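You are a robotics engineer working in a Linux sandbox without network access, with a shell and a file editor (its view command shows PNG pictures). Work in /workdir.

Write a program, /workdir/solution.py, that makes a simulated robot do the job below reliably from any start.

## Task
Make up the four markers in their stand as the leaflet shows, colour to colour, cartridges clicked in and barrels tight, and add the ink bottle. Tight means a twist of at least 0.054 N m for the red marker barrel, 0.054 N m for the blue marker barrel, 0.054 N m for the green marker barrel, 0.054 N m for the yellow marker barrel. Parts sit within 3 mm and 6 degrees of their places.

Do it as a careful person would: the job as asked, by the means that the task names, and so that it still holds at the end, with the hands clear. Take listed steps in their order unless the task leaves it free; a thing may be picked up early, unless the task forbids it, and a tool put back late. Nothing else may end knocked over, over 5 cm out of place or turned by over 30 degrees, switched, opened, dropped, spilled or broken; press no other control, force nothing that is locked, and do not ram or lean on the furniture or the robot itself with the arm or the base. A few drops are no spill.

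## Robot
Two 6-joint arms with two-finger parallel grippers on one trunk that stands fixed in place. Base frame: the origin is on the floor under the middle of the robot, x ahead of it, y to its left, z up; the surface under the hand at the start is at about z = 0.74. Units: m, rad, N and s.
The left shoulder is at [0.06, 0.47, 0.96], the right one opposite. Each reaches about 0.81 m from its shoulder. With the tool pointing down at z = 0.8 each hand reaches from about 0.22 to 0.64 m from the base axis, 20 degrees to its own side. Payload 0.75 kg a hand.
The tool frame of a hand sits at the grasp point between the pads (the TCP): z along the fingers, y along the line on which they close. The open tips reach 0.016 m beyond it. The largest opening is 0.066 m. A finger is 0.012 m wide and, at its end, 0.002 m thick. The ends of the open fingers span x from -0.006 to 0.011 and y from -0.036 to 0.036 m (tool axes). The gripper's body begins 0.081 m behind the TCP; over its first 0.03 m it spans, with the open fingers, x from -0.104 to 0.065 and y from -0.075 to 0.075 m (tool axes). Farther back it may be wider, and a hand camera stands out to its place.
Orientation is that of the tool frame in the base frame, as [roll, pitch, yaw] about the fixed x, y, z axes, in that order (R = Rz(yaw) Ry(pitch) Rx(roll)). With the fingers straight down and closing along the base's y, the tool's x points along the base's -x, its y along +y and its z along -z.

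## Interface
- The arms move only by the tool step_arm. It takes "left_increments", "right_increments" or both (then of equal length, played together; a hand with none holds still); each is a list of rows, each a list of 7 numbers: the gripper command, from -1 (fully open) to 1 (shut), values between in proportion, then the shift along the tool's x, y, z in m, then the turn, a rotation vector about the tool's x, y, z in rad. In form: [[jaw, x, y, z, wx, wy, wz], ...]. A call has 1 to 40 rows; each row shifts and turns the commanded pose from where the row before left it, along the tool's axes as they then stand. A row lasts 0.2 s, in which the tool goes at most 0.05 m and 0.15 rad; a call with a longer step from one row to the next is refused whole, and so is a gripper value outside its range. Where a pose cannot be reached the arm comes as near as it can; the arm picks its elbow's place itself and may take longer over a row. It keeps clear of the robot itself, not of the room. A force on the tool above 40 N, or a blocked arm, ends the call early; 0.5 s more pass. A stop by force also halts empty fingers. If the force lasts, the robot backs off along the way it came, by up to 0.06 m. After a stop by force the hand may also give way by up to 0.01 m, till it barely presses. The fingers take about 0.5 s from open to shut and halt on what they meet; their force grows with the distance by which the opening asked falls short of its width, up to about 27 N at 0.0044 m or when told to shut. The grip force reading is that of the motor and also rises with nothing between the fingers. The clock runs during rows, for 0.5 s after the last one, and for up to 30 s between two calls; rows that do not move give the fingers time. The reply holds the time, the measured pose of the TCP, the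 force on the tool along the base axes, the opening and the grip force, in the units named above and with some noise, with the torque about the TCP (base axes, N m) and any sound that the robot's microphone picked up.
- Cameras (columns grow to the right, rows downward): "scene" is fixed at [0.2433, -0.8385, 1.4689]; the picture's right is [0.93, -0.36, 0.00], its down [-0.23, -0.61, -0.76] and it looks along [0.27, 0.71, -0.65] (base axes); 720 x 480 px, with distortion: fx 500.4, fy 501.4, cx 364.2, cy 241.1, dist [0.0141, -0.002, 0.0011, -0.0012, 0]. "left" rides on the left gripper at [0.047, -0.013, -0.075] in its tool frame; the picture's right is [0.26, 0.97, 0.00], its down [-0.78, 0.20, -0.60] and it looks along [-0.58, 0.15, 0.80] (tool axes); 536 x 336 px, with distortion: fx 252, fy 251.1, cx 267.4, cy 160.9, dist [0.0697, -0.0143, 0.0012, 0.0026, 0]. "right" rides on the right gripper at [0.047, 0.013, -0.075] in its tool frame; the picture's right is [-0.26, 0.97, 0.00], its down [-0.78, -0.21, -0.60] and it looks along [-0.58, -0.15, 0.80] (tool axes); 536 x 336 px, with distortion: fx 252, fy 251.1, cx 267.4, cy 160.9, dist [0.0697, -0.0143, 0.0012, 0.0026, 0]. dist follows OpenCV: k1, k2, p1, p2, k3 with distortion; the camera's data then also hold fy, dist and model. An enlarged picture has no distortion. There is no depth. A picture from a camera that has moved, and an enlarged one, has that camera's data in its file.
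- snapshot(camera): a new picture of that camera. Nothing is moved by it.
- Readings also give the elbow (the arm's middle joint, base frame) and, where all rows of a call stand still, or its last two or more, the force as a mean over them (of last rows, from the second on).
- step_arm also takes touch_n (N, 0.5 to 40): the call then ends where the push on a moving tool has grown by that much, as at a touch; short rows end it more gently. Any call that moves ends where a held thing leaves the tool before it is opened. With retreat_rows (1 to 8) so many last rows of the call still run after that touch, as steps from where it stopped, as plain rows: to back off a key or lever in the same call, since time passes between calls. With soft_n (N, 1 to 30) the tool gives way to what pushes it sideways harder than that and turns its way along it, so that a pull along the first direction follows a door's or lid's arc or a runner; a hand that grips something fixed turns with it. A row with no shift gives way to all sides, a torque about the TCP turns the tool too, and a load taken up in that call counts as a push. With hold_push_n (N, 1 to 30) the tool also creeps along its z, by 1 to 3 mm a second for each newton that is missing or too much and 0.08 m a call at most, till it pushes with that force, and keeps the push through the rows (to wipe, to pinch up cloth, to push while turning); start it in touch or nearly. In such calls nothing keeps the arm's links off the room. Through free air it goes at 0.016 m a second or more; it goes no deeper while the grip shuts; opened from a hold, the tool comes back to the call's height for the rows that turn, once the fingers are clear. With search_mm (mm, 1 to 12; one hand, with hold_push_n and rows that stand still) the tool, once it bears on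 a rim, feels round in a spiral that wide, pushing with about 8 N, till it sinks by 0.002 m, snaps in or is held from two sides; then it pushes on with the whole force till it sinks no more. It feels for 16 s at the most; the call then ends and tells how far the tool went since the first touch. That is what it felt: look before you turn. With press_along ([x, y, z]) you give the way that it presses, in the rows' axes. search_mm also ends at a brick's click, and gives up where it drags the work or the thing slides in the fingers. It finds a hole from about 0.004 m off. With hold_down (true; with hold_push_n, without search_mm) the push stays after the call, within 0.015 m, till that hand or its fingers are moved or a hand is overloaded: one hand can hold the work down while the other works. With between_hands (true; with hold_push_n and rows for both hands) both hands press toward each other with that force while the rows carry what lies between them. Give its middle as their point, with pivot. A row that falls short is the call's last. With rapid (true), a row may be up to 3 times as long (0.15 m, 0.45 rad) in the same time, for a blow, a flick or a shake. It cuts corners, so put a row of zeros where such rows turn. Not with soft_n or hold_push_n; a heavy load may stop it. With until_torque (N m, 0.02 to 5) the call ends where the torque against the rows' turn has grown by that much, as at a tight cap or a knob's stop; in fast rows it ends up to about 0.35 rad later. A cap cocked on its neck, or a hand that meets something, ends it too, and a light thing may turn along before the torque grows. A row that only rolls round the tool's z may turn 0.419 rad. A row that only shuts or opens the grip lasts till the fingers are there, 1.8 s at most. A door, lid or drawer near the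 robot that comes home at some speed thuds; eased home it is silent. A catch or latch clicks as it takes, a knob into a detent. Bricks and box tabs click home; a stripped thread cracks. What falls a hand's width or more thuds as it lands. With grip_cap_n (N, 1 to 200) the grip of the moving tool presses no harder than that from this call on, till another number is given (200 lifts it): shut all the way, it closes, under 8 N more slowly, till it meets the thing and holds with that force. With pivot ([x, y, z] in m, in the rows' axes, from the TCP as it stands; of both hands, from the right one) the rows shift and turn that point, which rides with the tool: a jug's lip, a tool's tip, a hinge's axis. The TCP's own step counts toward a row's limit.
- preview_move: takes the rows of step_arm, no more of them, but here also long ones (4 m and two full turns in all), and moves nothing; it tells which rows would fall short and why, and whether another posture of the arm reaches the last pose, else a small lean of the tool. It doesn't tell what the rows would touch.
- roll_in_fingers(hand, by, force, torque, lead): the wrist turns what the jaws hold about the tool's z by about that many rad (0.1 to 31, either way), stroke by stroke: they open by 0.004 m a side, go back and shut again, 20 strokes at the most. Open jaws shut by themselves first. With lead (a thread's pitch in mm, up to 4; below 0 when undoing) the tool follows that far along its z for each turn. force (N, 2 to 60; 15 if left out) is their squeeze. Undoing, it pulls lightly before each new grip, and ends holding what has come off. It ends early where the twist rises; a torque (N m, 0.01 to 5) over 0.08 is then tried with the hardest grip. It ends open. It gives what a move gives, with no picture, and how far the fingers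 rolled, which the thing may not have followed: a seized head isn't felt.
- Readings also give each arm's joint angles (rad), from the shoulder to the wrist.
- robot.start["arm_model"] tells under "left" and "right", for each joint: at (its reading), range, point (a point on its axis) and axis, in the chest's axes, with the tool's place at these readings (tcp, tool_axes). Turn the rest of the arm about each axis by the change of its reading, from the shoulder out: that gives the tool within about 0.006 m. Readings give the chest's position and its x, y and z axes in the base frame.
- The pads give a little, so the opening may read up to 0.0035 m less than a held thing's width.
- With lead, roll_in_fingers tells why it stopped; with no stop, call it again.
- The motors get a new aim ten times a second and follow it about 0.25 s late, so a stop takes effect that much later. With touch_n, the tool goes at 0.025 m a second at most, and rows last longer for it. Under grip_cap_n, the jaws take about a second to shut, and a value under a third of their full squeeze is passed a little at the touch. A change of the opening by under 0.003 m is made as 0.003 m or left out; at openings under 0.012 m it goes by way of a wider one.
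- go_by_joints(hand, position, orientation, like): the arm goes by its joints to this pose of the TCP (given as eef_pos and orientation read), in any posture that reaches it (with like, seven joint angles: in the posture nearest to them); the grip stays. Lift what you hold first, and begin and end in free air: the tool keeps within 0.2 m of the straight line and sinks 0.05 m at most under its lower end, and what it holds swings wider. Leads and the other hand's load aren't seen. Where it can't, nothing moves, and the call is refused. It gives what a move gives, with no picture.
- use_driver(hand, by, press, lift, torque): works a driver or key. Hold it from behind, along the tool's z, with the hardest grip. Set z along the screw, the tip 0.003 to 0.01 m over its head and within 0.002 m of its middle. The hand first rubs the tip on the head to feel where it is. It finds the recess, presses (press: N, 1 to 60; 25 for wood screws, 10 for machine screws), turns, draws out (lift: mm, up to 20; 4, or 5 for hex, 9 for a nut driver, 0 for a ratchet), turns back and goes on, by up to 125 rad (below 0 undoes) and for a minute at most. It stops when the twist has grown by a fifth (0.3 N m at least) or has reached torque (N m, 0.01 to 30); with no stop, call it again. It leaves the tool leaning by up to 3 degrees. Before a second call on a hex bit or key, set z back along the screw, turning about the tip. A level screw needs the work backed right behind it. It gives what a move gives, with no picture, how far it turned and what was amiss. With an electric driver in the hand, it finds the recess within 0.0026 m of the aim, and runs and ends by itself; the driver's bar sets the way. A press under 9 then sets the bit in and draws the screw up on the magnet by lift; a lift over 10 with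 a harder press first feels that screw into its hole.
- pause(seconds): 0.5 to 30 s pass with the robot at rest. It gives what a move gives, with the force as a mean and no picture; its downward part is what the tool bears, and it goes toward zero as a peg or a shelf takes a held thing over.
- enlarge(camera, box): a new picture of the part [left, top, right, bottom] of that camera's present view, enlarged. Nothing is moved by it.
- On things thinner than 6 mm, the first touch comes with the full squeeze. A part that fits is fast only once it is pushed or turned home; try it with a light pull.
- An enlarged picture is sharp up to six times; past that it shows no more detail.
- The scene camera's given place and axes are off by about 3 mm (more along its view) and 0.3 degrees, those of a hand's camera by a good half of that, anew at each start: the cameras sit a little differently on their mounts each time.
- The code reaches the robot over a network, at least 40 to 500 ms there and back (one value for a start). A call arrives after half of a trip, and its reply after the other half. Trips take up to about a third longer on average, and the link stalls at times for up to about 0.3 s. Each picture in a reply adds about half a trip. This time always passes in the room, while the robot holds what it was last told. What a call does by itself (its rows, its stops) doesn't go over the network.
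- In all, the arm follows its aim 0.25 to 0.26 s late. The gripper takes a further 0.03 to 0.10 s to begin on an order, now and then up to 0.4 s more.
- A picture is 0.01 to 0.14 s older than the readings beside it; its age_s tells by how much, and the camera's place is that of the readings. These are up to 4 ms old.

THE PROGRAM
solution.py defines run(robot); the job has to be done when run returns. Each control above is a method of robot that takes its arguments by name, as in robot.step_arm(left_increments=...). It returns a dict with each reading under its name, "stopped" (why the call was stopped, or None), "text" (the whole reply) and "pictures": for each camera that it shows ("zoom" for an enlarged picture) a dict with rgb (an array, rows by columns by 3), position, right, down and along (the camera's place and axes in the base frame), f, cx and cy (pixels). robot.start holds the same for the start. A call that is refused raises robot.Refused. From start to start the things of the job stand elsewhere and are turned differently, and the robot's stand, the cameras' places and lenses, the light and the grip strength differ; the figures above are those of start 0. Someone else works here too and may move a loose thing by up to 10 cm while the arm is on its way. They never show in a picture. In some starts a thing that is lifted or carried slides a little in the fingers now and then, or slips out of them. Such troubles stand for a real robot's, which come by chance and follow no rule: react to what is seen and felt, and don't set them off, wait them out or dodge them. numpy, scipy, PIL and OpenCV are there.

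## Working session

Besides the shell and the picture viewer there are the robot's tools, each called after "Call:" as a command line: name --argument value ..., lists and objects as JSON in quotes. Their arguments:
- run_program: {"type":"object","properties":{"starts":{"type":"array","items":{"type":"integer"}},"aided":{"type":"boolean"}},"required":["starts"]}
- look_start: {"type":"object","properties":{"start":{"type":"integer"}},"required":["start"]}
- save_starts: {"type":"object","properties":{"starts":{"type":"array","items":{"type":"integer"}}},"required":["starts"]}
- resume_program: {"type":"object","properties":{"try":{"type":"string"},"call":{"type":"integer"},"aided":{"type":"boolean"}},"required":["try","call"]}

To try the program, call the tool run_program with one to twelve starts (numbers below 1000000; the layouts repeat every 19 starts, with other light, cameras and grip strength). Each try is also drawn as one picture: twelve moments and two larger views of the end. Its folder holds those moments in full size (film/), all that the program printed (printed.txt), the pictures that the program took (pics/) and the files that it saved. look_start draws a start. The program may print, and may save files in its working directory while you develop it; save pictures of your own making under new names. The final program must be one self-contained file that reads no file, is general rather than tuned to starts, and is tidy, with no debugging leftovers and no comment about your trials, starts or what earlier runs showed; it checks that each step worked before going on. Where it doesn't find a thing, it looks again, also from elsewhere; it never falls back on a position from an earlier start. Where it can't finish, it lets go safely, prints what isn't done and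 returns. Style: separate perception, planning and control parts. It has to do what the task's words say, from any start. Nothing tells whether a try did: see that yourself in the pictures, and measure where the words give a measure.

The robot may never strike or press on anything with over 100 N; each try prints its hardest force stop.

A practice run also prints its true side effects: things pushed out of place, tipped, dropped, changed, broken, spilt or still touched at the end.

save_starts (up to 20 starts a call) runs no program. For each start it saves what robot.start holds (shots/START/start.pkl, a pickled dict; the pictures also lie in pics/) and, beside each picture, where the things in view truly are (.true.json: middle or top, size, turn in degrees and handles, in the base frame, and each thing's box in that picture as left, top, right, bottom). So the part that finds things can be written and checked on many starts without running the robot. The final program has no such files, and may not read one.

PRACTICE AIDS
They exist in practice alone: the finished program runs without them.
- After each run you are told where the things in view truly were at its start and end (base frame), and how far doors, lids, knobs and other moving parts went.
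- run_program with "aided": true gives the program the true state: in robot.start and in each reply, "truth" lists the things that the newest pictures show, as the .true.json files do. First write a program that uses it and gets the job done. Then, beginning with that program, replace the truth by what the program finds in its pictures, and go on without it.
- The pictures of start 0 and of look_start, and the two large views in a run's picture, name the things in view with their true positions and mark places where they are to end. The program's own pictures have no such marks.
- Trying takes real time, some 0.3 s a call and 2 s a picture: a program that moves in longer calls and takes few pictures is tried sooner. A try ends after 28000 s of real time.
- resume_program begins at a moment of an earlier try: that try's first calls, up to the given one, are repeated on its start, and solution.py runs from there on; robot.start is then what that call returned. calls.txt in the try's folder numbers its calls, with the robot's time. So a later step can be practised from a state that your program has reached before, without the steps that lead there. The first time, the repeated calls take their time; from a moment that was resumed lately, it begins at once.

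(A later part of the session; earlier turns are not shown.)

Call:
run_program --starts '[1,7,12]' --aided true

```text
start 1: the program ran to its end; ended at 92 s after 46 calls; force stops 0; side effects: none; picture: runs/015_start1/film.png
truly, at the start (base frame, m): marker stand middle [0.489, 0.055, 0.76], turned 7.0 degrees; red nib unit middle [0.412, 0.44, 0.756], turned 45.0 degrees; blue nib unit middle [0.325, 0.358, 0.749], turned 106.0 degrees; green nib unit middle [0.452, 0.365, 0.756], turned -179.0 degrees; yellow nib unit middle [0.374, 0.369, 0.756], turned -7.0 degrees; ink bottle middle [0.522, -0.402, 0.779], turned 159.0 degrees; red ink cartridge middle [0.561, 0.324, 0.779], turned -90.0 degrees; red marker barrel middle [0.493, -0.343, 0.789], turned -87.0 degrees; blue ink cartridge middle [0.561, 0.44, 0.779], turned -90.0 degrees; blue marker barrel middle [0.488, -0.253, 0.789], turned -87.0 degrees; green ink cartridge middle [0.561, 0.266, 0.779], turned -90.0 degrees; green marker barrel middle [0.403, -0.258, 0.789], turned -87.0 degrees; yellow ink cartridge middle [0.561, 0.382, 0.779], turned -90.0 degrees; yellow marker barrel middle [0.408, -0.347, 0.789], turned -87.0 degrees; parts board middle [0.506, 0.355, 0.753], turned -90.0 degrees; parts board middle [0.507, -0.322, 0.752], turned -87.0 degrees
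truly, at the end (base frame, m): marker stand middle [0.489, 0.055, 0.76], turned 7.0 degrees; red nib unit middle [0.412, 0.44, 0.756], turned 45.0 degrees; blue nib unit middle [0.325, 0.358, 0.749], turned 106.0 degrees; green nib unit middle [0.452, 0.365, 0.756], turned -179.0 degrees; yellow nib unit middle [0.374, 0.369, 0.756], turned -7.0 degrees; ink bottle middle [0.522, -0.402, 0.779], turned 159.0 degrees; red ink cartridge middle [0.561, 0.324, 0.779], turned -90.0 degrees; red marker barrel middle [0.493, -0.343, 0.789], turned -87.0 degrees; blue ink cartridge middle [0.561, 0.44, 0.779], turned -90.0 degrees; blue marker barrel middle [0.488, -0.253, 0.789], turned -87.0 degrees; green ink cartridge middle [0.561, 0.266, 0.779], turned -90.0 degrees; green marker barrel middle [0.403, -0.258, 0.789], turned -87.0 degrees; yellow ink cartridge middle [0.561, 0.382, 0.779], turned -90.0 degrees; yellow marker barrel middle [0.408, -0.347, 0.789], turned -87.0 degrees; parts board middle [0.506, 0.355, 0.753], turned -90.0 degrees; parts board middle [0.507, -0.322, 0.752], turned -87.0 degrees
right 933 mount [ 2.8 -1.4 -0.7 -0.   0.1  0.2] white [210.84 200.24 192.32]
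left 1856 mount [-0.5 -1.5 -1.7 -0.1  0.2 -0.3] white [224.68 221.04 215.64]
stand [[0.4931 0.0572 0.1325]] true [0.489  0.055  0.1222] [1.2, 0.3, 0.5, 0.3, 0.2, 0.3, 0.4, 0.7, 0.5, 0.1, 0.4, 0.5, 0.8, 0.7]
[-1.2 -0.1  0.   3.5  0.2  0.1] [ 1.   2.3 -2.8 -3.1 -5.4  5.3  0.1  0.4 -0.5  0.9  0.1 -0. ]
[-0.3  0.4  0.1  2.3 -2.4 -0.8] [ -1.   -2.3   1.3  -3.2 -10.5  -1.4   0.8   0.2  -0.   -3.1   0.1  -0.1]

start 7: the program ran to its end; ended at 90 s after 44 calls; force stops 0; side effects: none; picture: runs/015_start7/film.png
truly, at the start (base frame, m): marker stand middle [0.471, -0.164, 0.76], turned 93.0 degrees; red nib unit middle [0.358, 0.22, 0.756], turned -113.0 degrees; blue nib unit middle [0.432, 0.058, 0.756], turned 22.0 degrees; green nib unit middle [0.354, 0.087, 0.756], turned 150.0 degrees; yellow nib unit middle [0.364, 0.166, 0.756], turned 176.0 degrees; ink bottle middle [0.542, -0.466, 0.779], turned -109.0 degrees; red ink cartridge middle [0.564, 0.122, 0.779], turned -86.0 degrees; red marker barrel middle [0.479, -0.53, 0.789], turned -98.0 degrees; blue ink cartridge middle [0.556, 0.238, 0.779], turned -86.0 degrees; blue marker barrel middle [0.492, -0.441, 0.789], turned -98.0 degrees; green ink cartridge middle [0.569, 0.064, 0.779], turned -86.0 degrees; green marker barrel middle [0.408, -0.428, 0.789], turned -98.0 degrees; yellow ink cartridge middle [0.56, 0.18, 0.779], turned -86.0 degrees; yellow marker barrel middle [0.395, -0.517, 0.789], turned -98.0 degrees; parts board middle [0.507, 0.149, 0.753], turned -86.0 degrees; parts board middle [0.497, -0.512, 0.752], turned -98.0 degrees
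truly, at the end (base frame, m): marker stand middle [0.471, -0.164, 0.76], turned 93.0 degrees; red nib unit middle [0.358, 0.22, 0.756], turned -113.0 degrees; blue nib unit middle [0.432, 0.058, 0.756], turned 22.0 degrees; green nib unit middle [0.354, 0.087, 0.756], turned 150.0 degrees; yellow nib unit middle [0.364, 0.166, 0.756], turned 176.0 degrees; ink bottle middle [0.542, -0.466, 0.779], turned -109.0 degrees; red ink cartridge middle [0.564, 0.122, 0.779], turned -86.0 degrees; red marker barrel middle [0.479, -0.53, 0.789], turned -98.0 degrees; blue ink cartridge middle [0.556, 0.238, 0.779], turned -86.0 degrees; blue marker barrel middle [0.492, -0.441, 0.789], turned -98.0 degrees; green ink cartridge middle [0.569, 0.064, 0.779], turned -86.0 degrees; green marker barrel middle [0.408, -0.428, 0.789], turned -98.0 degrees; yellow ink cartridge middle [0.56, 0.18, 0.779], turned -86.0 degrees; yellow marker barrel middle [0.395, -0.517, 0.789], turned -98.0 degrees; parts board middle [0.497, -0.512, 0.752], turned -98.0 degrees; parts board middle [0.507, 0.149, 0.753], turned -86.0 degrees
right 2303 mount [-0.2  1.3 -2.  -0.  -0.2  0.2] white [225.2  217.2  218.32]
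left 274 mount [ 0.7 -0.5  1.4 -0.1  0.3 -0.1] white [199.4  192.94 194.04]
stand [[ 0.4769 -0.1583  1.6273]] true [ 0.471  -0.164   1.6232] [0.1, 0.5, 0.9, 0.2, 0.3, 0.2, 0.2, 0.8, 0.8, 0.4, 0.1, 0.2, 0.3, 0.2]
[ 0.2 -0.  -0.1 -2.8  0.4 -1. ] [-0.5 -0.1 -1.9  1.  -0.8 -0.8 -0.1  0.1  0.4  0.8  2.9  0.1]
[-0.2 -0.  -0.2  2.2 -2.1 -0.3] [ 0.5  0.1 -0.7  3.8  0.1 -1.   0.6  0.7 -0.   0.6  0.7 -0. ]

start 12: the program ran to its end; ended at 88 s after 44 calls; force stops 0; side effects: none; picture: runs/015_start12/film.png
truly, at the start (base frame, m): marker stand middle [0.587, -0.179, 0.76], turned 99.0 degrees; red nib unit middle [0.338, 0.095, 0.756], turned -58.0 degrees; blue nib unit middle [0.385, 0.093, 0.756], turned 179.0 degrees; green nib unit middle [0.417, 0.173, 0.756], turned 154.0 degrees; yellow nib unit middle [0.262, 0.179, 0.748], turned -18.0 degrees; ink bottle middle [0.524, -0.494, 0.779], turned 29.0 degrees; red ink cartridge middle [0.509, 0.123, 0.779], turned -92.0 degrees; red marker barrel middle [0.458, -0.525, 0.789], turned -82.0 degrees; blue ink cartridge middle [0.513, 0.238, 0.779], turned -92.0 degrees; blue marker barrel middle [0.446, -0.436, 0.789], turned -82.0 degrees; green ink cartridge middle [0.507, 0.065, 0.779], turned -92.0 degrees; green marker barrel middle [0.362, -0.447, 0.789], turned -82.0 degrees; yellow ink cartridge middle [0.511, 0.18, 0.779], turned -92.0 degrees; yellow marker barrel middle [0.374, -0.536, 0.789], turned -82.0 degrees; parts board middle [0.455, 0.155, 0.753], turned -92.0 degrees; parts board middle [0.471, -0.503, 0.752], turned -82.0 degrees
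truly, at the end (base frame, m): marker stand middle [0.587, -0.179, 0.76], turned 99.0 degrees; red nib unit middle [0.338, 0.095, 0.756], turned -58.0 degrees; blue nib unit middle [0.385, 0.093, 0.756], turned 179.0 degrees; green nib unit middle [0.417, 0.173, 0.756], turned 154.0 degrees; yellow nib unit middle [0.262, 0.179, 0.748], turned -18.0 degrees; ink bottle middle [0.524, -0.494, 0.779], turned 29.0 degrees; red ink cartridge middle [0.509, 0.123, 0.779], turned -92.0 degrees; red marker barrel middle [0.458, -0.525, 0.789], turned -82.0 degrees; blue ink cartridge middle [0.513, 0.238, 0.779], turned -92.0 degrees; blue marker barrel middle [0.446, -0.436, 0.789], turned -82.0 degrees; green ink cartridge middle [0.507, 0.065, 0.779], turned -92.0 degrees; green marker barrel middle [0.362, -0.447, 0.789], turned -82.0 degrees; yellow ink cartridge middle [0.511, 0.18, 0.779], turned -92.0 degrees; yellow marker barrel middle [0.374, -0.536, 0.789], turned -82.0 degrees; parts board middle [0.471, -0.503, 0.752], turned -82.0 degrees; parts board middle [0.455, 0.155, 0.753], turned -92.0 degrees
right 914 mount [-1.7  1.6 -0.1 -0.2 -0.1  0. ] white [211.84 211.04 207.32]
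left 20 mount [-2.1  0.1 -4.1 -0.1  0.1 -0.2] white [235.96 228.36 219.84]
stand [[ 0.5796 -0.1822  1.721 ]] true [ 0.587  -0.179   1.7279] [0.5, 0.4, 0.6, 0.5, 0.4, 0.9, 0.5, 0.6, 0.8, 0.7, 0.8, 0.6, 0.4, 0.5]
[-0.1 -0.   0.2  2.   1.3 -0.2] [ 2.6  5.3  3.1 -5.5  3.9  1.5  0.3 -0.4  0.4  1.3  0.2  1.2]
[-0.4  0.  -0.   3.3  1.7 -0.8] [ 0.4 -8.1  2.  -6.6 -3.1 -4.7 -0.4  2.1 -0.4 -5.  -2.7 -6.7]
```

```bash
cd /workdir && ls -la src exp tools && wc -l src/*.py && cat src/a_geom.py
```

```text
exp:
total 60
drwxr-xr-x  2 agent agent 4096 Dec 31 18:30 .
drwxr-xr-x 10 agent agent 4096 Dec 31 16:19 ..
-rw-r--r--  1 agent agent 2903 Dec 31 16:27 base1.py
-rw-r--r--  1 agent agent 3632 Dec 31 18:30 base2.py
-rw-r--r--  1 agent agent 1153 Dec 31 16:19 e1.py
-rw-r--r--  1 agent agent 1041 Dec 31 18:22 e10.py
-rw-r--r--  1 agent agent  357 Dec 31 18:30 e11.py
-rw-r--r--  1 agent agent 1331 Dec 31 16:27 e2.py
-rw-r--r--  1 agent agent  825 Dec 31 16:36 e3.py
-rw-r--r--  1 agent agent 1289 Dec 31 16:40 e4.py
-rw-r--r--  1 agent agent 1330 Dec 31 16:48 e5.py
-rw-r--r--  1 agent agent 1449 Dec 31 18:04 e6.py
-rw-r--r--  1 agent agent 1896 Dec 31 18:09 e7.py
-rw-r--r--  1 agent agent  370 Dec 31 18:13 e8.py
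-rw-r--r--  1 agent agent  976 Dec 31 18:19 e9.py

src:
total 72
drwxr-xr-x  2 agent agent  4096 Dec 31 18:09 .
drwxr-xr-x 10 agent agent  4096 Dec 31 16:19 ..
-rw-r--r--  1 agent agent  9407 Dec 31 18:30 a_geom.py
-rw-r--r--  1 agent agent  8238 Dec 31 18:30 b_edges.py
-rw-r--r--  1 agent agent 10086 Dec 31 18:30 c_shapes.py
-rw-r--r--  1 agent agent  8554 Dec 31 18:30 d_find.py
-rw-r--r--  1 agent agent  2623 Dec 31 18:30 e_calib.py
-rw-r--r--  1 agent agent  9111 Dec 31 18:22 f_control.py

tools:
total 72
drwxr-xr-x  2 agent agent 4096 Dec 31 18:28 .
drwxr-xr-x 10 agent agent 4096 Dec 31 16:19 ..
-rw-r--r--  1 agent agent 1708 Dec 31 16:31 an2.py
-rw-r--r--  1 agent agent 2202 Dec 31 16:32 an3.py
-rw-r--r--  1 agent agent 1233 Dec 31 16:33 an4.py
-rw-r--r--  1 agent agent 3906 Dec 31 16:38 an5.py
-rw-r--r--  1 agent agent 1365 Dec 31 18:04 an6.py
-rw-r--r--  1 agent agent 1774 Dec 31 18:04 an7.py
-rw-r--r--  1 agent agent 2190 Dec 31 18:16 an8.py
-rwxr-xr-x  1 agent agent   63 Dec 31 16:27 b.sh
-rw-r--r--  1 agent agent 2581 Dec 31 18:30 dev.py
-rw-r--r--  1 agent agent  663 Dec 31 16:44 lay.py
-rw-r--r--  1 agent agent  748 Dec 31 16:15 mont.py
-rw-r--r--  1 agent agent  427 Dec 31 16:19 pic.py
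-rw-r--r--  1 agent agent  577 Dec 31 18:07 t1.py
-rw-r--r--  1 agent agent 1044 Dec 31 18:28 t2.py
-rw-r--r--  1 agent agent 2562 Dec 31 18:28 t3.py
-rw-r--r--  1 agent agent  303 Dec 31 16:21 truth.py
  242 src/a_geom.py
  170 src/b_edges.py
  183 src/c_shapes.py
  157 src/d_find.py
   63 src/e_calib.py
  196 src/f_control.py
 1011 total
import copy
import itertools
import math

import cv2
import numpy as np
from scipy import ndimage
from scipy.optimize import least_squares
from scipy.spatial.transform import Rotation

# ======================================================================
# Geometry
# ======================================================================

EX, EY, EZ = np.eye(3)
DOWN = np.diag([-1.0, 1.0, -1.0])


class Trouble(Exception):
    """A step didn't go as planned."""


def unit(v):
    v = np.asarray(v, float)
    return v / (np.linalg.norm(v, axis=-1, keepdims=True) + 1e-12)


def norm(v):
    return float(np.linalg.norm(v))


def wrap(angle, period=2 * math.pi):
    return (angle + period / 2) % period - period / 2


def rot(rotvec):
    return cv2.Rodrigues(np.asarray(rotvec, float).reshape(3, 1))[0]


def rotvec(R):
    return Rotation.from_matrix(R).as_rotvec()


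def pose(R=None, p=None):
    T = np.eye(4)
    if R is not None:
        T[:3, :3] = R
    if p is not None:
        T[:3, 3] = p
    return T


def shift(x=0.0, y=0.0, z=0.0):
    return pose(p=[x, y, z])


def inv(T):
    return pose(T[:3, :3].T, -T[:3, :3].T @ T[:3, 3])


def apply(T, points):
    return np.asarray(points, float) @ T[:3, :3].T + T[:3, 3]


def twist(step):
    """Small motion (three shifts, then a rotation vector) as a pose."""
    return pose(rot(step[3:]), step[:3])


def untwist(T):
    return np.concatenate([T[:3, 3], rotvec(T[:3, :3])])


def turn_between(a, b):
    """Shortest rotation that takes direction a to direction b."""
    a, b = unit(a), unit(b)
    axis = np.cross(a, b)
    return rot(unit(axis) * math.atan2(norm(axis), a @ b))


def heading(v):
    return math.atan2(v[1], v[0])


def flat(angle):
    return np.array([math.cos(angle), math.sin(angle), 0.0])


def ring(count, start=0.0):
    """Level directions, evenly spread."""
    angles = start + np.arange(count) * 2 * math.pi / count
    return np.column_stack([np.cos(angles), np.sin(angles), np.zeros(count)])


def angle_between(a, b):
    return math.acos(np.clip(unit(a) @ unit(b), -1, 1))


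def pointing(azimuth, tilt=0.0, spin=0.0):
    """Tool orientation: the fingers tilted from straight down toward an azimuth, the camera behind them at no spin."""
    return rot(EZ * azimuth) @ rot(-EY * tilt) @ DOWN @ rot(EZ * spin)


class View:
    """One picture with its camera; `frame` is the camera's pose (x right, y down, z along)."""

    def __init__(self, picture):
        axes = np.array([picture["right"], picture["down"], picture["along"]], float).T
        u, _, vt = np.linalg.svd(axes)
        self.frame = pose(u @ vt, picture["position"])
        self.focal = np.array([picture["f"], picture.get("fy", picture["f"])], float)
        self.centre = np.array([picture["cx"], picture["cy"]], float)
        self.dist = np.array(picture.get("dist", np.zeros(5)), float)
        self.rgb = np.asarray(picture["rgb"])[..., :3].astype(np.float32)
        self.size = np.array(self.rgb.shape[1::-1])
        self.hidden = np.zeros(self.rgb.shape[:2], np.float32)
        self.white = self.tool = self.joints = None
        self.maps = {}

    def project(self, points):
        """Pixels of points given in the camera's own axes."""
        depth = np.maximum(points[..., 2], 1e-3)
        x, y = points[..., 0] / depth, points[..., 1] / depth
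        k1, k2, p1, p2, _ = self.dist
        r2 = np.minimum(x * x + y * y, 2.5)
        gain = 1 + k1 * r2 + k2 * r2 * r2
        xd = x * gain + 2 * p1 * x * y + p2 * (r2 + 2 * x * x)
        yd = y * gain + p1 * (r2 + 2 * y * y) + 2 * p2 * x * y
        return np.stack([xd, yd], -1) * self.focal + self.centre

    def pixels(self, points):
        """Pixels of points given in the frame that `frame` is given in."""
        return self.project(apply(inv(self.frame), points))

    def rays(self, pixels):
        K = np.array([[self.focal[0], 0, self.centre[0]], [0, self.focal[1], self.centre[1]], [0, 0, 1]])
        pixels = np.asarray(pixels, float)
        xy = cv2.undistortPoints(pixels.reshape(-1, 1, 2), K, self.dist).reshape(-1, 2)
        rays = unit(np.column_stack([xy, np.ones(len(xy))])) @ self.frame[:3, :3].T
        return rays.reshape(pixels.shape[:-1] + (3,))

    def on_plane(self, pixels, height):
        rays = self.rays(pixels)
        origin = self.frame[:3, 3]
        return origin + rays * ((height - origin[2]) / np.minimum(rays[..., 2], -1e-3))[..., None]

    def inside(self, pixels, margin=0.0):
        return np.all((pixels >= margin) & (pixels <= self.size - 1 - margin), axis=-1)

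    def sample(self, pixels, image=None):
        image = self.rgb if image is None else image
        pixels = np.asarray(pixels, np.float32)
        grid = pixels.reshape(-1, 1, 2) if pixels.ndim == 2 else pixels
        values = cv2.remap(image, grid[..., 0], grid[..., 1], cv2.INTER_LINEAR, borderMode=cv2.BORDER_REPLICATE)
        return values.reshape(pixels.shape[:-1] + image.shape[2:])


class Kinematics:
    """One arm: waist, shoulder, elbow and a spherical wrist. Joint angles are always those that the robot reads.

    `nominal` is the tool's pose as the robot believes it; `forward` and `inverse` deal in true poses, given the
    errors of the joints' zeros, of the arm's base and of the hand's seat on the wrist.
    """

    def __init__(self, model, chest):
        used = [0, 1, 3, 4, 5, 6]
        at = np.array(model["at"])[used]
        points = np.array(model["point"])[used] + chest
        self.limits = np.array(model["range"])[used]
        self.sense = float(np.sign(model["axis"][0][2]))
        self.shoulder = points[1]
        upper = points[2] - points[1]
        self.upper = norm(upper)
        self.fore = norm(points[4] - points[2])
        self.hand = norm(np.array(model["tcp"]) + chest - points[4])
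        self.crank = math.atan2(upper @ flat(self.sense * at[0]), upper[2]) - at[1]
        self.set_errors(np.zeros(18))

    def set_errors(self, errors):
        self.errors, self.zero_error = errors, errors[:6]
        self.base = pose(p=self.shoulder) @ twist(errors[6:12]) @ pose(p=-self.shoulder)
        self.seat = twist(errors[12:])

    def chain(self, q):
        """Elbow, wrist, the six joint axes and the tool's pose of a faultless arm."""
        s = self.sense
        waist = rot(EZ * s * q[0])
        elbow = self.shoulder + waist @ rot(EY * (q[1] + self.crank)) @ EZ * self.upper
        forearm = waist @ rot(EY * (q[1] + q[2]))
        wrist = elbow + forearm[:, 2] * self.fore
        rolled = forearm @ rot(EZ * s * q[3])
        R = rolled @ rot(EY * q[4]) @ rot(EZ * s * q[5])
        axes = np.array([s * EZ, waist[:, 1], waist[:, 1], s * forearm[:, 2], rolled[:, 1], s * R[:, 2]])
        return elbow, wrist, axes, pose(R, wrist + R[:, 2] * self.hand)

    def nominal(self, q):
        return self.chain(q)[3]

    def forward(self, q):
        return self.base @ self.nominal(q + self.zero_error) @ self.seat

    def jacobian(self, q, point=(0.0, 0.0, 0.0), true=True):
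        elbow, wrist, axes, T = self.chain(q + self.zero_error * true)
        pivots = np.array([self.shoulder, self.shoulder, elbow, wrist, wrist, wrist])
        return np.vstack([np.cross(axes, apply(T, point) - pivots).T, axes.T])

    def shoulder_load(self, q):
        """Torque of the arm's weight about the shoulder, in N m."""
        elbow, wrist, axes, T = self.chain(q)
        moment = 0.93 * (elbow - self.shoulder) + 0.77 * (wrist - self.shoulder) + 0.32 * (T[:3, 3] - self.shoulder)
        return float(np.cross(moment, -9.81 * EZ) @ axes[1])

    def inverse(self, T, margin=0.0):
        """Joint angles (elbow up, wrist bent down) for a tool pose, or None if they leave no such leeway."""
        s, T = self.sense, inv(self.base) @ T @ inv(self.seat)
        d = T[:3, 3] - T[:3, 2] * self.hand - self.shoulder
        bend = (d @ d - self.upper ** 2 - self.fore ** 2) / (2 * self.upper * self.fore)
        if abs(bend) > 1:
            return None
        bend = math.acos(bend)
        lean = math.atan2(math.hypot(d[0], d[1]), d[2]) - math.atan2(
            self.fore * math.sin(bend), self.upper + self.fore * math.cos(bend))
        W = (rot(EZ * heading(d)) @ rot(EY * (lean + bend))).T @ T[:3, :3]
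        q = np.array([s * heading(d), lean - self.crank, bend + self.crank, s * math.atan2(W[1, 2], W[0, 2]),
                      math.acos(np.clip(W[2, 2], -1, 1)), s * math.atan2(W[2, 1], -W[2, 0])]) - self.zero_error
        return q if self.leeway(q) > margin else None

    def leeway(self, q):
        """How far the joints are from their ends, from a stretched elbow and from a straight wrist."""
        least = q + np.minimum(self.zero_error, 0)
        return min(*(q - self.limits[:, 0] - 0.03), *(self.limits[:, 1] - 0.03 - q),
                   0.5 * (least[2] - self.crank - 0.15), least[4] - 0.15)

    def line(self, start, goal, step=0.02, turn=0.12):
        """Joint angles along a straight line of the tool."""
        move, spin = goal[:3, 3] - start[:3, 3], rotvec(start[:3, :3].T @ goal[:3, :3])
        count = max(1, math.ceil(max(norm(move) / step, norm(spin) / turn)))
        path = [self.inverse(pose(start[:3, :3] @ rot(spin * k / count), start[:3, 3] + move * k / count), -0.02)
                for k in range(1, count + 1)]
        if any(q is None for q in path):
            raise Trouble("a pose is out of reach")
        return path
```

```bash
cd /workdir && cat src/b_edges.py src/c_shapes.py
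```

```text
# ======================================================================
# Perception: colours and the fitting of outlines to pictures
# ======================================================================

COLOURS = ("red", "blue", "green", "yellow")
# hue (degrees in the log-chroma plane), hue tolerance, saturation from .. to
HUES = {"red": (0, 28, 0.30, 0.55), "blue": (130, 30, 0.33, 0.48), "green": (214, 32, 0.20, 0.40),
        "yellow": (277, 17, 0.48, 0.72), "wood": (305, 24, 0.14, 0.26), "mat": (137, 32, 0.07, 0.13)}


def ramp(x, low, high):
    return np.clip((x - low) / (high - low), 0, 1)


def chroma(rgb):
    logs = np.log(rgb + 8.0)
    return logs[..., 0] - logs[..., 1], logs[..., 2] - logs[..., 1]


def likeness(rgb, name, white):
    """How well (0 to 1) picture colours match a named material; `white` is the table's colour."""
    light = (rgb / white).max(-1)
    if name == "dark":
        return 1 - ramp(light, 0.30, 0.48)
    a, b = chroma(rgb)
    a0, b0 = chroma(white)
    a, b = a - a0, b - b0
    saturation = np.hypot(a, b)
    if name == "white":
        return (1 - ramp(saturation, 0.13, 0.26)) * ramp(light, 0.25, 0.40)
    hue, tolerance, low, high = HUES[name]
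    off = np.abs(wrap(np.degrees(np.arctan2(b, a)) - hue, 360))
    score = (1 - ramp(off, 0.7 * tolerance, 1.3 * tolerance)) * ramp(saturation, low, high) * ramp(light, 0.07, 0.14)
    if name == "mat":
        score = score * (1 - ramp(saturation, 0.36, 0.48))
    if name == "wood":
        score = score * (1 - ramp(saturation, 0.75, 0.95))
    return score


def white_of(view):
    """Colour of the table top: the commonest bright, nearly grey colour that isn't the mats' blue."""
    rgb = cv2.blur(view.rgb, (5, 5))[::3, ::3].reshape(-1, 3)
    a, b = chroma(rgb)
    grey = (np.hypot(a, b) < 0.25) & (b - a < 0.17) & (rgb.max(1) < 252) & (rgb.mean(1) > 70)
    if grey.sum() < 50:
        return np.full(3, 240.0)
    rgb = rgb[grey]
    light = rgb.mean(1)
    return np.median(rgb[light >= np.percentile(light, 65)], axis=0)


class Outline:
    """Points on a thing's edges: direction of the edge, the way to its inner side, and that side's material."""

    def __init__(self):
        self.parts = []

    def add(self, points, tangents, inward, material, weight=1.0, tag=""):
        points = np.asarray(points, float).reshape(-1, 3)
        if len(points):
            count = len(points)
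            self.parts.append((points, np.broadcast_to(tangents, points.shape), np.broadcast_to(inward, points.shape),
                               np.full(count, material, object), np.full(count, weight), np.full(count, tag, object)))

    def add_line(self, a, b, inward, material, spacing, weight=1.0, tag=""):
        a, b = np.asarray(a, float), np.asarray(b, float)
        count = max(2, int(round(norm(b - a) / spacing)))
        along = (np.arange(count)[:, None] + 0.5) / count
        self.add(a + along * (b - a), unit(b - a), inward, material, weight, tag)

    def arrays(self):
        if not self.parts:
            return [np.zeros((0, 3))] * 3 + [np.zeros(0, object), np.zeros(0), np.zeros(0, object)]
        return [np.concatenate(column) for column in zip(*self.parts)]


def find_edges(view, pixels, normals, materials, reach):
    """Offset along each outward normal to the likeliest edge with that material inside, and its quality."""
    step, gap = 0.5, 5
    offsets = np.arange(-reach - 5, reach + 5.01, step)
    line = pixels[:, None] + offsets[None, :, None] * normals[:, None]
    side = np.column_stack([-normals[:, 1], normals[:, 0]])[:, None]
    profile = sum(view.sample(line + k * side) for k in (-1.0, 0.0, 1.0)) / 3
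    slope = np.linalg.norm(ndimage.gaussian_filter1d(profile, 1.8, axis=1, order=1), axis=-1) / step
    smooth = ndimage.gaussian_filter1d(profile, 1.0, axis=1)
    inner, outer = np.roll(smooth, gap, axis=1), np.roll(smooth, -gap, axis=1)
    contrast = np.linalg.norm(inner - outer, axis=-1) / (0.5 * np.linalg.norm(inner + outer, axis=-1) + 30)
    match = np.zeros(slope.shape)
    for name in set(materials):
        rows = materials == name
        if name == "shade":
            match[rows] = ramp(outer[rows].sum(-1) / (inner[rows].sum(-1) + 20), 1.1, 1.6)
        else:
            match[rows] = likeness(inner[rows], name, view.white) * (1 - 0.9 * likeness(outer[rows], name, view.white))
    peak = (slope >= np.roll(slope, 1, axis=1)) & (slope > np.roll(slope, -1, axis=1)) & (np.abs(offsets) <= reach)
    quality = peak * match * ramp(contrast, 0.04, 0.22)
    quality = quality * (view.sample(line, view.hidden) < 0.5)
    best = np.argmax(quality * np.exp(-0.5 * (offsets / reach) ** 2) * slope ** 0.3, axis=1)
    best = np.clip(best, 1, len(offsets) - 2)
    rows = np.arange(len(pixels))
    before, at, after = slope[rows, best - 1], slope[rows, best], slope[rows, best + 1]
    fraction = np.clip(0.5 * (before - after) / np.minimum(before - 2 * at + after, -1e-6), -0.5, 0.5)
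    return offsets[best] + step * fraction, quality[rows, best]


class Fit:
    """A fitted pose, with the share of its outline that was found and the pose's covariance."""

    def __init__(self, T, support, count, rms, covariance):
        self.T, self.support, self.count, self.rms, self.covariance = T, support, count, rms, covariance
        self.score = support


def measure_outline(view, shape, T, reach):
    """Match a shape, posed in the view's outer frame, against the picture's edges."""
    C = inv(view.frame) @ T
    points, tangents, inward, materials, weights, tags = shape(inv(C)[:3, 3]).arrays()
    seen = apply(C, points)
    pixels = view.project(seen)
    keep = view.inside(pixels, 3) & (seen[:, 2] > 0.015)
    if len(points):
        keep &= view.sample(pixels, view.hidden) < 0.5
    if keep.sum() < 4:
        return None
    points, pixels, seen = points[keep], pixels[keep], seen[keep]
    along = unit(view.project(seen + 1e-4 * tangents[keep] @ C[:3, :3].T) - pixels)
    normals = np.column_stack([-along[:, 1], along[:, 0]])
    inner = view.project(seen + 1e-4 * inward[keep] @ C[:3, :3].T) - pixels
    normals *= -np.sign(np.sum(normals * inner, 1, keepdims=True) + 1e-12)
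    offsets, quality = find_edges(view, pixels, normals, materials[keep], reach)
    return {"points": points, "pixels": pixels, "normals": normals, "offsets": offsets, "quality": quality,
            "weights": weights[keep], "tags": tags[keep]}


def fit_outline(views, shape, T, spread, reaches=(12, 6, 3, 2), prior=None):
    """Refine a pose so that the shape's outline lies on the pictures' edges.

    `shape(eye)` gives the outline seen from `eye`; `spread` is the prior's deviation along and about the shape's axes.
    """
    prior = T if prior is None else prior
    information = np.diag(1 / np.square(spread))
    result = Fit(T, 0.0, 0, 9.0, np.diag(np.square(spread)))
    for reach in reaches:
        found = [(v, m) for v in views for m in [measure_outline(v, shape, T, reach)] if m is not None]
        if not found:
            break

        def distances(X):
            return np.concatenate([np.sum((v.pixels(apply(X, m["points"])) - m["pixels"]) * m["normals"], 1)
                                   for v, m in found])

        offsets, quality, weights = (np.concatenate([m[key] for _, m in found])
                                     for key in ("offsets", "quality", "weights"))
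        J = np.column_stack([distances(T @ twist(1e-5 * axis)) / 1e-5 for axis in np.eye(6)])
        step = np.zeros(6)
        from_prior = untwist(inv(prior) @ T)
        for scale in np.geomspace(reach, max(0.2 * reach, 0.6), 6):
            residual = offsets - J @ step
            w = weights * quality / (1 + (residual / scale) ** 2) ** 2 / max(scale, 1.0) ** 2
            H = J.T @ (J * w[:, None]) + information
            step = np.linalg.solve(H, J.T @ (w * offsets) - information @ from_prior)
        T = T @ twist(step)
        residual = offsets - J @ step
        good = (quality > 0.2) & (np.abs(residual) < 1.5)
        rms = math.sqrt(np.mean(residual[good] ** 2)) if good.any() else 9.0
        result = Fit(T, float(np.sum(weights * good) / np.sum(weights)), int(good.sum()), rms, np.linalg.inv(H))
    return result


# ======================================================================
# Perception: the shapes of the things
# ======================================================================

STAND_HALF = (0.138, 0.045)
STAND_HEIGHT = 0.040
SOCKET_X = dict(zip(COLOURS, (-0.104, -0.052, 0.0, 0.052)))
SOCKET_APOTHEM = 0.0086
RECESS_X, RECESS_RADIUS = 0.106, 0.0188
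LABEL_Y, LABEL_HALF = -0.029, (0.016, 0.008)


def stand_outline(eye, filled=()):
    """The stand, origin in the middle of its top, x from the red socket to the bottle's recess."""
    outline = Outline()
    for colour, x in SOCKET_X.items():
        centre = np.array([x, LABEL_Y, 0.0002])
        for sign in (-1, 1):
            middle = centre + sign * EY * LABEL_HALF[1]
            outline.add_line(middle - EX * 0.013, middle + EX * 0.013, -sign * EY, colour, 0.002, tag=f"label y{sign}")
            middle = centre + sign * EX * LABEL_HALF[0]
            outline.add_line(middle - EY * 0.005, middle + EY * 0.005, -sign * EX, colour, 0.001, tag=f"label x{sign}")
        if colour not in filled:
            for k in range(6):
                out = flat(math.pi / 6 + k * math.pi / 3)
                middle, half = np.array([x, 0, -0.0004]) + out * SOCKET_APOTHEM, np.cross(EZ, out) * 0.0035
                outline.add_line(middle - half, middle + half, -out, "shade", 0.002, 0.3, tag=f"socket{k}")
    if "bottle" not in filled:
        out = ring(30)
        outline.add([RECESS_X, 0, -0.0004] + out * RECESS_RADIUS, np.cross(EZ, out), -out, "shade", 0.3, tag="recess")
    for axis, other, half, length in ((EX, EY, *STAND_HALF), (EY, EX, *STAND_HALF[::-1])):
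        for sign in (-1, 1):
            out, run = sign * axis, other * (length - 0.006)
            if eye @ out < half:
                middle = out * (half - 0.0005) - EZ * 0.0003
                outline.add_line(middle - run, middle + run, -out, "wood", 0.004, tag=f"rim{out[:2]}")
            elif eye @ out > half + 0.15 * eye[2]:
                middle = out * half - EZ * 0.0345
                outline.add_line(middle - run, middle + run, EZ, "wood", 0.006, 0.3, tag=f"foot{out[:2]}")
    return outline


class Turned:
    """A part that is round or six-sided about its z axis, which points up once it is in place.

    Each row of the profile (in mm, from the bottom's middle round to the top's) holds the height, the radius, the
    number of sides (0 if round) and the material from there to the next row; "own" is the part's colour.
    """

    def __init__(self, kind, profile, bore=0.0):
        self.kind, self.bore = kind, bore
        self.z, self.r = (np.array([row[k] for row in profile]) / 1000 for k in (0, 1))
        self.sides, self.materials = ([row[k] for row in profile] for k in (2, 3))
        self.length, self.radius = self.z.max(), self.r.max()
        self.normals = unit(np.column_stack([np.diff(self.z), -np.diff(self.r)]))
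        outer = self.r / np.where(self.sides, math.cos(math.pi / 6), 1)
        self.cylinders = np.array([[self.z[k], self.z[k + 1], max(outer[k:k + 2])]
                                   for k in range(len(profile) - 1) if self.z[k + 1] - self.z[k] > 0.0005])

    def contains(self, points):
        z = points[..., 2]
        row = np.clip(np.searchsorted(self.z, z) - 1, 0, len(self.z) - 1)
        angle = np.arctan2(points[..., 1], points[..., 0])
        out = np.hypot(points[..., 0], points[..., 1])
        out = out * np.where(np.array(self.sides)[row], np.cos(angle % (math.pi / 3) - math.pi / 6), 1)
        return (z > 0) & (z < self.length) & (out < np.interp(z, self.z, self.r) - 0.0002)

    def outline(self, eye, colour=None, span=(-1.0, 1.0), outline=None):
        """The visible silhouette and colour boundaries between two heights."""
        found = Outline()
        materials = [colour if material == "own" else material for material in self.materials]
        for k in range(len(self.normals)):
            self.add_flanks(found, eye, k, materials[k])
            if k and self.r[k] > 0.002:
                self.add_rim(found, eye, k, materials[k - 1], materials[k])
        if self.bore and eye[2] > self.length + 0.5 * norm(eye[:2]):
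            out = ring(20)
            found.add(out * self.bore + EZ * (self.length - 0.0003), np.cross(EZ, out), -out, "shade", 0.5, "bore")
        columns = found.arrays()
        points = columns[0]
        sight = points[:, None] + unit(eye - points)[:, None] * np.linspace(0.001, 0.03, 16)[:, None]
        keep = ~self.contains(sight).any(1) & (points[:, 2] >= span[0]) & (points[:, 2] <= span[1])
        outline = Outline() if outline is None else outline
        outline.parts.append([column[keep] for column in columns])
        return outline

    def add_flanks(self, outline, eye, k, material):
        (z0, z1), (r0, r1), (across, up) = self.z[k:k + 2], self.r[k:k + 2], self.normals[k]
        if z1 - z0 < 0.003 or material is None:
            return
        if self.sides[k]:
            facing = across * (ring(6, math.pi / 6) @ eye - r0) + up * (eye[2] - z0) > 0
            outs = ring(6)[facing != np.roll(facing, 1)] / math.cos(math.pi / 6)
        else:
            cosine = (r0 - up / across * (eye[2] - z0)) / (norm(eye[:2]) + 1e-9)
            outs = [flat(heading(eye) + sign * math.acos(cosine)) for sign in (-1, 1) if abs(cosine) < 0.95]
        for out in outs:
            outline.add_line(out * r0 + EZ * z0, out * r1 + EZ * z1, -out, material, 0.0015, tag=f"flank{k}")

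    def add_rim(self, outline, eye, k, below, above):
        out = ring(36, math.pi / 36)
        face = ring(6, math.pi / 6).repeat(6, axis=0) if self.sides[k] else out
        points = out * (self.r[k] / np.sum(out * face, 1))[:, None] + EZ * self.z[k]
        seen = [np.sum((face * across + EZ * up) * (eye - points), 1) > 0 for across, up in self.normals[k - 1:k + 1]]
        for side, material, other, sign in ((0, below, above, -1), (1, above, below, 1)):
            if material is not None:
                boundary = other == "white" and material != "white"
                pick = seen[side] & (~seen[1 - side] | boundary)
                across, up = self.normals[k - 1 + side]
                outline.add(points[pick], np.cross(EZ, face[pick]), sign * (EZ * across - face[pick] * up), material,
                            min(1.0, self.r[k] / 0.008), f"rim{k}")


NIB = Turned("nib unit", [
    (0, 0, 0, "own"), (0, 0.75, 0, "own"), (6.5, 2.5, 0, "own"), (8, 2.5, 0, "white"), (8, 2.9, 0, "white"),
    (14.5, 5.0, 0, "white"), (18, 5.0, 0, "own"), (18, 6.9, 6, "own"), (19.4, 8.2, 6, "own"), (42, 8.2, 6, "own"),
    (42, 7.0, 0, "white"), (50.9, 7.0, 0, "white"), (50.9, 0, 0, None)], bore=0.0055)
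CARTRIDGE = Turned("ink cartridge", [
    (0, 0, 0, "own"), (0, 3.8, 0, "own"), (1, 4.7, 0, "own"), (61, 4.7, 0, "own"), (62, 3.8, 0, "own"), (62, 0, 0, None)])
BARREL = Turned("marker barrel", [
    (0, 0, 0, "own"), (0, 9.4, 0, "own"), (61.8, 9.5, 0, "white"), (68.2, 9.5, 0, "own"), (80.7, 9.5, 0, "own"),
    (82, 8.2, 0, "own"), (82, 0, 0, None)])
BOTTLE = Turned("ink bottle", [
    (0, 0, 0, "dark"), (0, 16.5, 0, "dark"), (1.5, 17.8, 0, "dark"), (40, 17.8, 0, "dark"), (44, 15.8, 0, "dark"),
    (48.5, 10.6, 0, "white"), (62, 10.6, 0, "white"), (63, 10, 0, "white"), (63, 0, 0, None)])
COLLAR = Turned("collar", [(0, 0, 0, "wood"), (0, 10, 0, "wood"), (19, 10, 0, "wood"), (19, 0, 0, None)], bore=0.0056)

BOARD_HALF, BOARD_HEIGHT = (0.13, 0.16), 0.008


def board_outline(eye):
    """The blue top of a parts board, origin in its middle."""
    outline = Outline()
    for axis, other, half, length in ((EX, EY, *BOARD_HALF), (EY, EX, *BOARD_HALF[::-1])):
        for out in (axis, -axis):
            outline.add_line(out * half - other * length, out * half + other * length, -out, "mat", 0.008, tag=f"{out[:2]}")
    return outline


TIP_Z, TIP_X = 0.0174, (-0.0017, 0.0080)
TIP_MIDDLE = 0.003
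FINGER_SPREAD = {"camera side": 0.205, "far side": 0.36, "back": 0.42, "pad": 0.10}


def finger_outline(eye, opening):
    """The straight edges at the ends of the two fingers, in the tool frame."""
    outline = Outline()
    for side in (-1, 1):
        near = np.array([TIP_X[1], side * opening / 2, TIP_Z + 0.0002])
        far = np.array([TIP_X[0], side * opening / 2, TIP_Z - 0.0002])
        if side * eye[1] < opening / 2 - 0.004:
            outline.add_line(near + 0.15 * (far - near), near + 0.85 * (far - near), side * EY, "shade", 0.0008)
            run = unit([-FINGER_SPREAD["far side"], side * FINGER_SPREAD["pad"], -1])
            outline.add_line(far + run * 0.003, far + run * 0.04, side * EY, "shade", 0.002)
        run = unit([FINGER_SPREAD["camera side"], side * FINGER_SPREAD["back"], -1])
        start = near + side * EY * 0.0019
        outline.add_line(start + run * 0.002, start + run * 0.022, -EX, "shade", 0.001)
    return outline


def finger_corners(opening, side, length=0.05):
    """Corners of the wedge that one finger's last part fills."""
    corners = []
    for h in (0.0, length):
        for x in (TIP_X[0] - FINGER_SPREAD["far side"] * h, TIP_X[1] + FINGER_SPREAD["camera side"] * h):
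            for y in (FINGER_SPREAD["pad"] * h, 0.002 + FINGER_SPREAD["back"] * h):
                corners.append([x, side * (opening / 2 + y), TIP_Z - h])
    return np.array(corners)


def finger_mask(view, tool, opening):
    """Pixels that the fingers of the hand at `tool` cover in a picture, with a small rim."""
    mask = np.zeros(view.rgb.shape[:2], np.uint8)
    for side in (-1, 1):
        knuckle = [[x, side * (opening / 2 + y), z] for x, z in ((0.031, -0.050), (0.024, -0.037), (0.0, -0.037),
                   (-0.025, -0.07), (0.01, -0.07)) for y in (0.006, 0.033)]
        for corners in (finger_corners(opening, side, 0.07), np.array(knuckle)):
            pixels = np.clip(view.pixels(apply(tool, corners)), -4000, 4000)
            cv2.fillConvexPoly(mask, cv2.convexHull(np.round(pixels).astype(np.int32)), 1)
    rim = 2 * int(2 + view.focal[0] / 250) + 1
    return cv2.dilate(mask, np.ones((rim, rim), np.uint8)).astype(np.float32)
```

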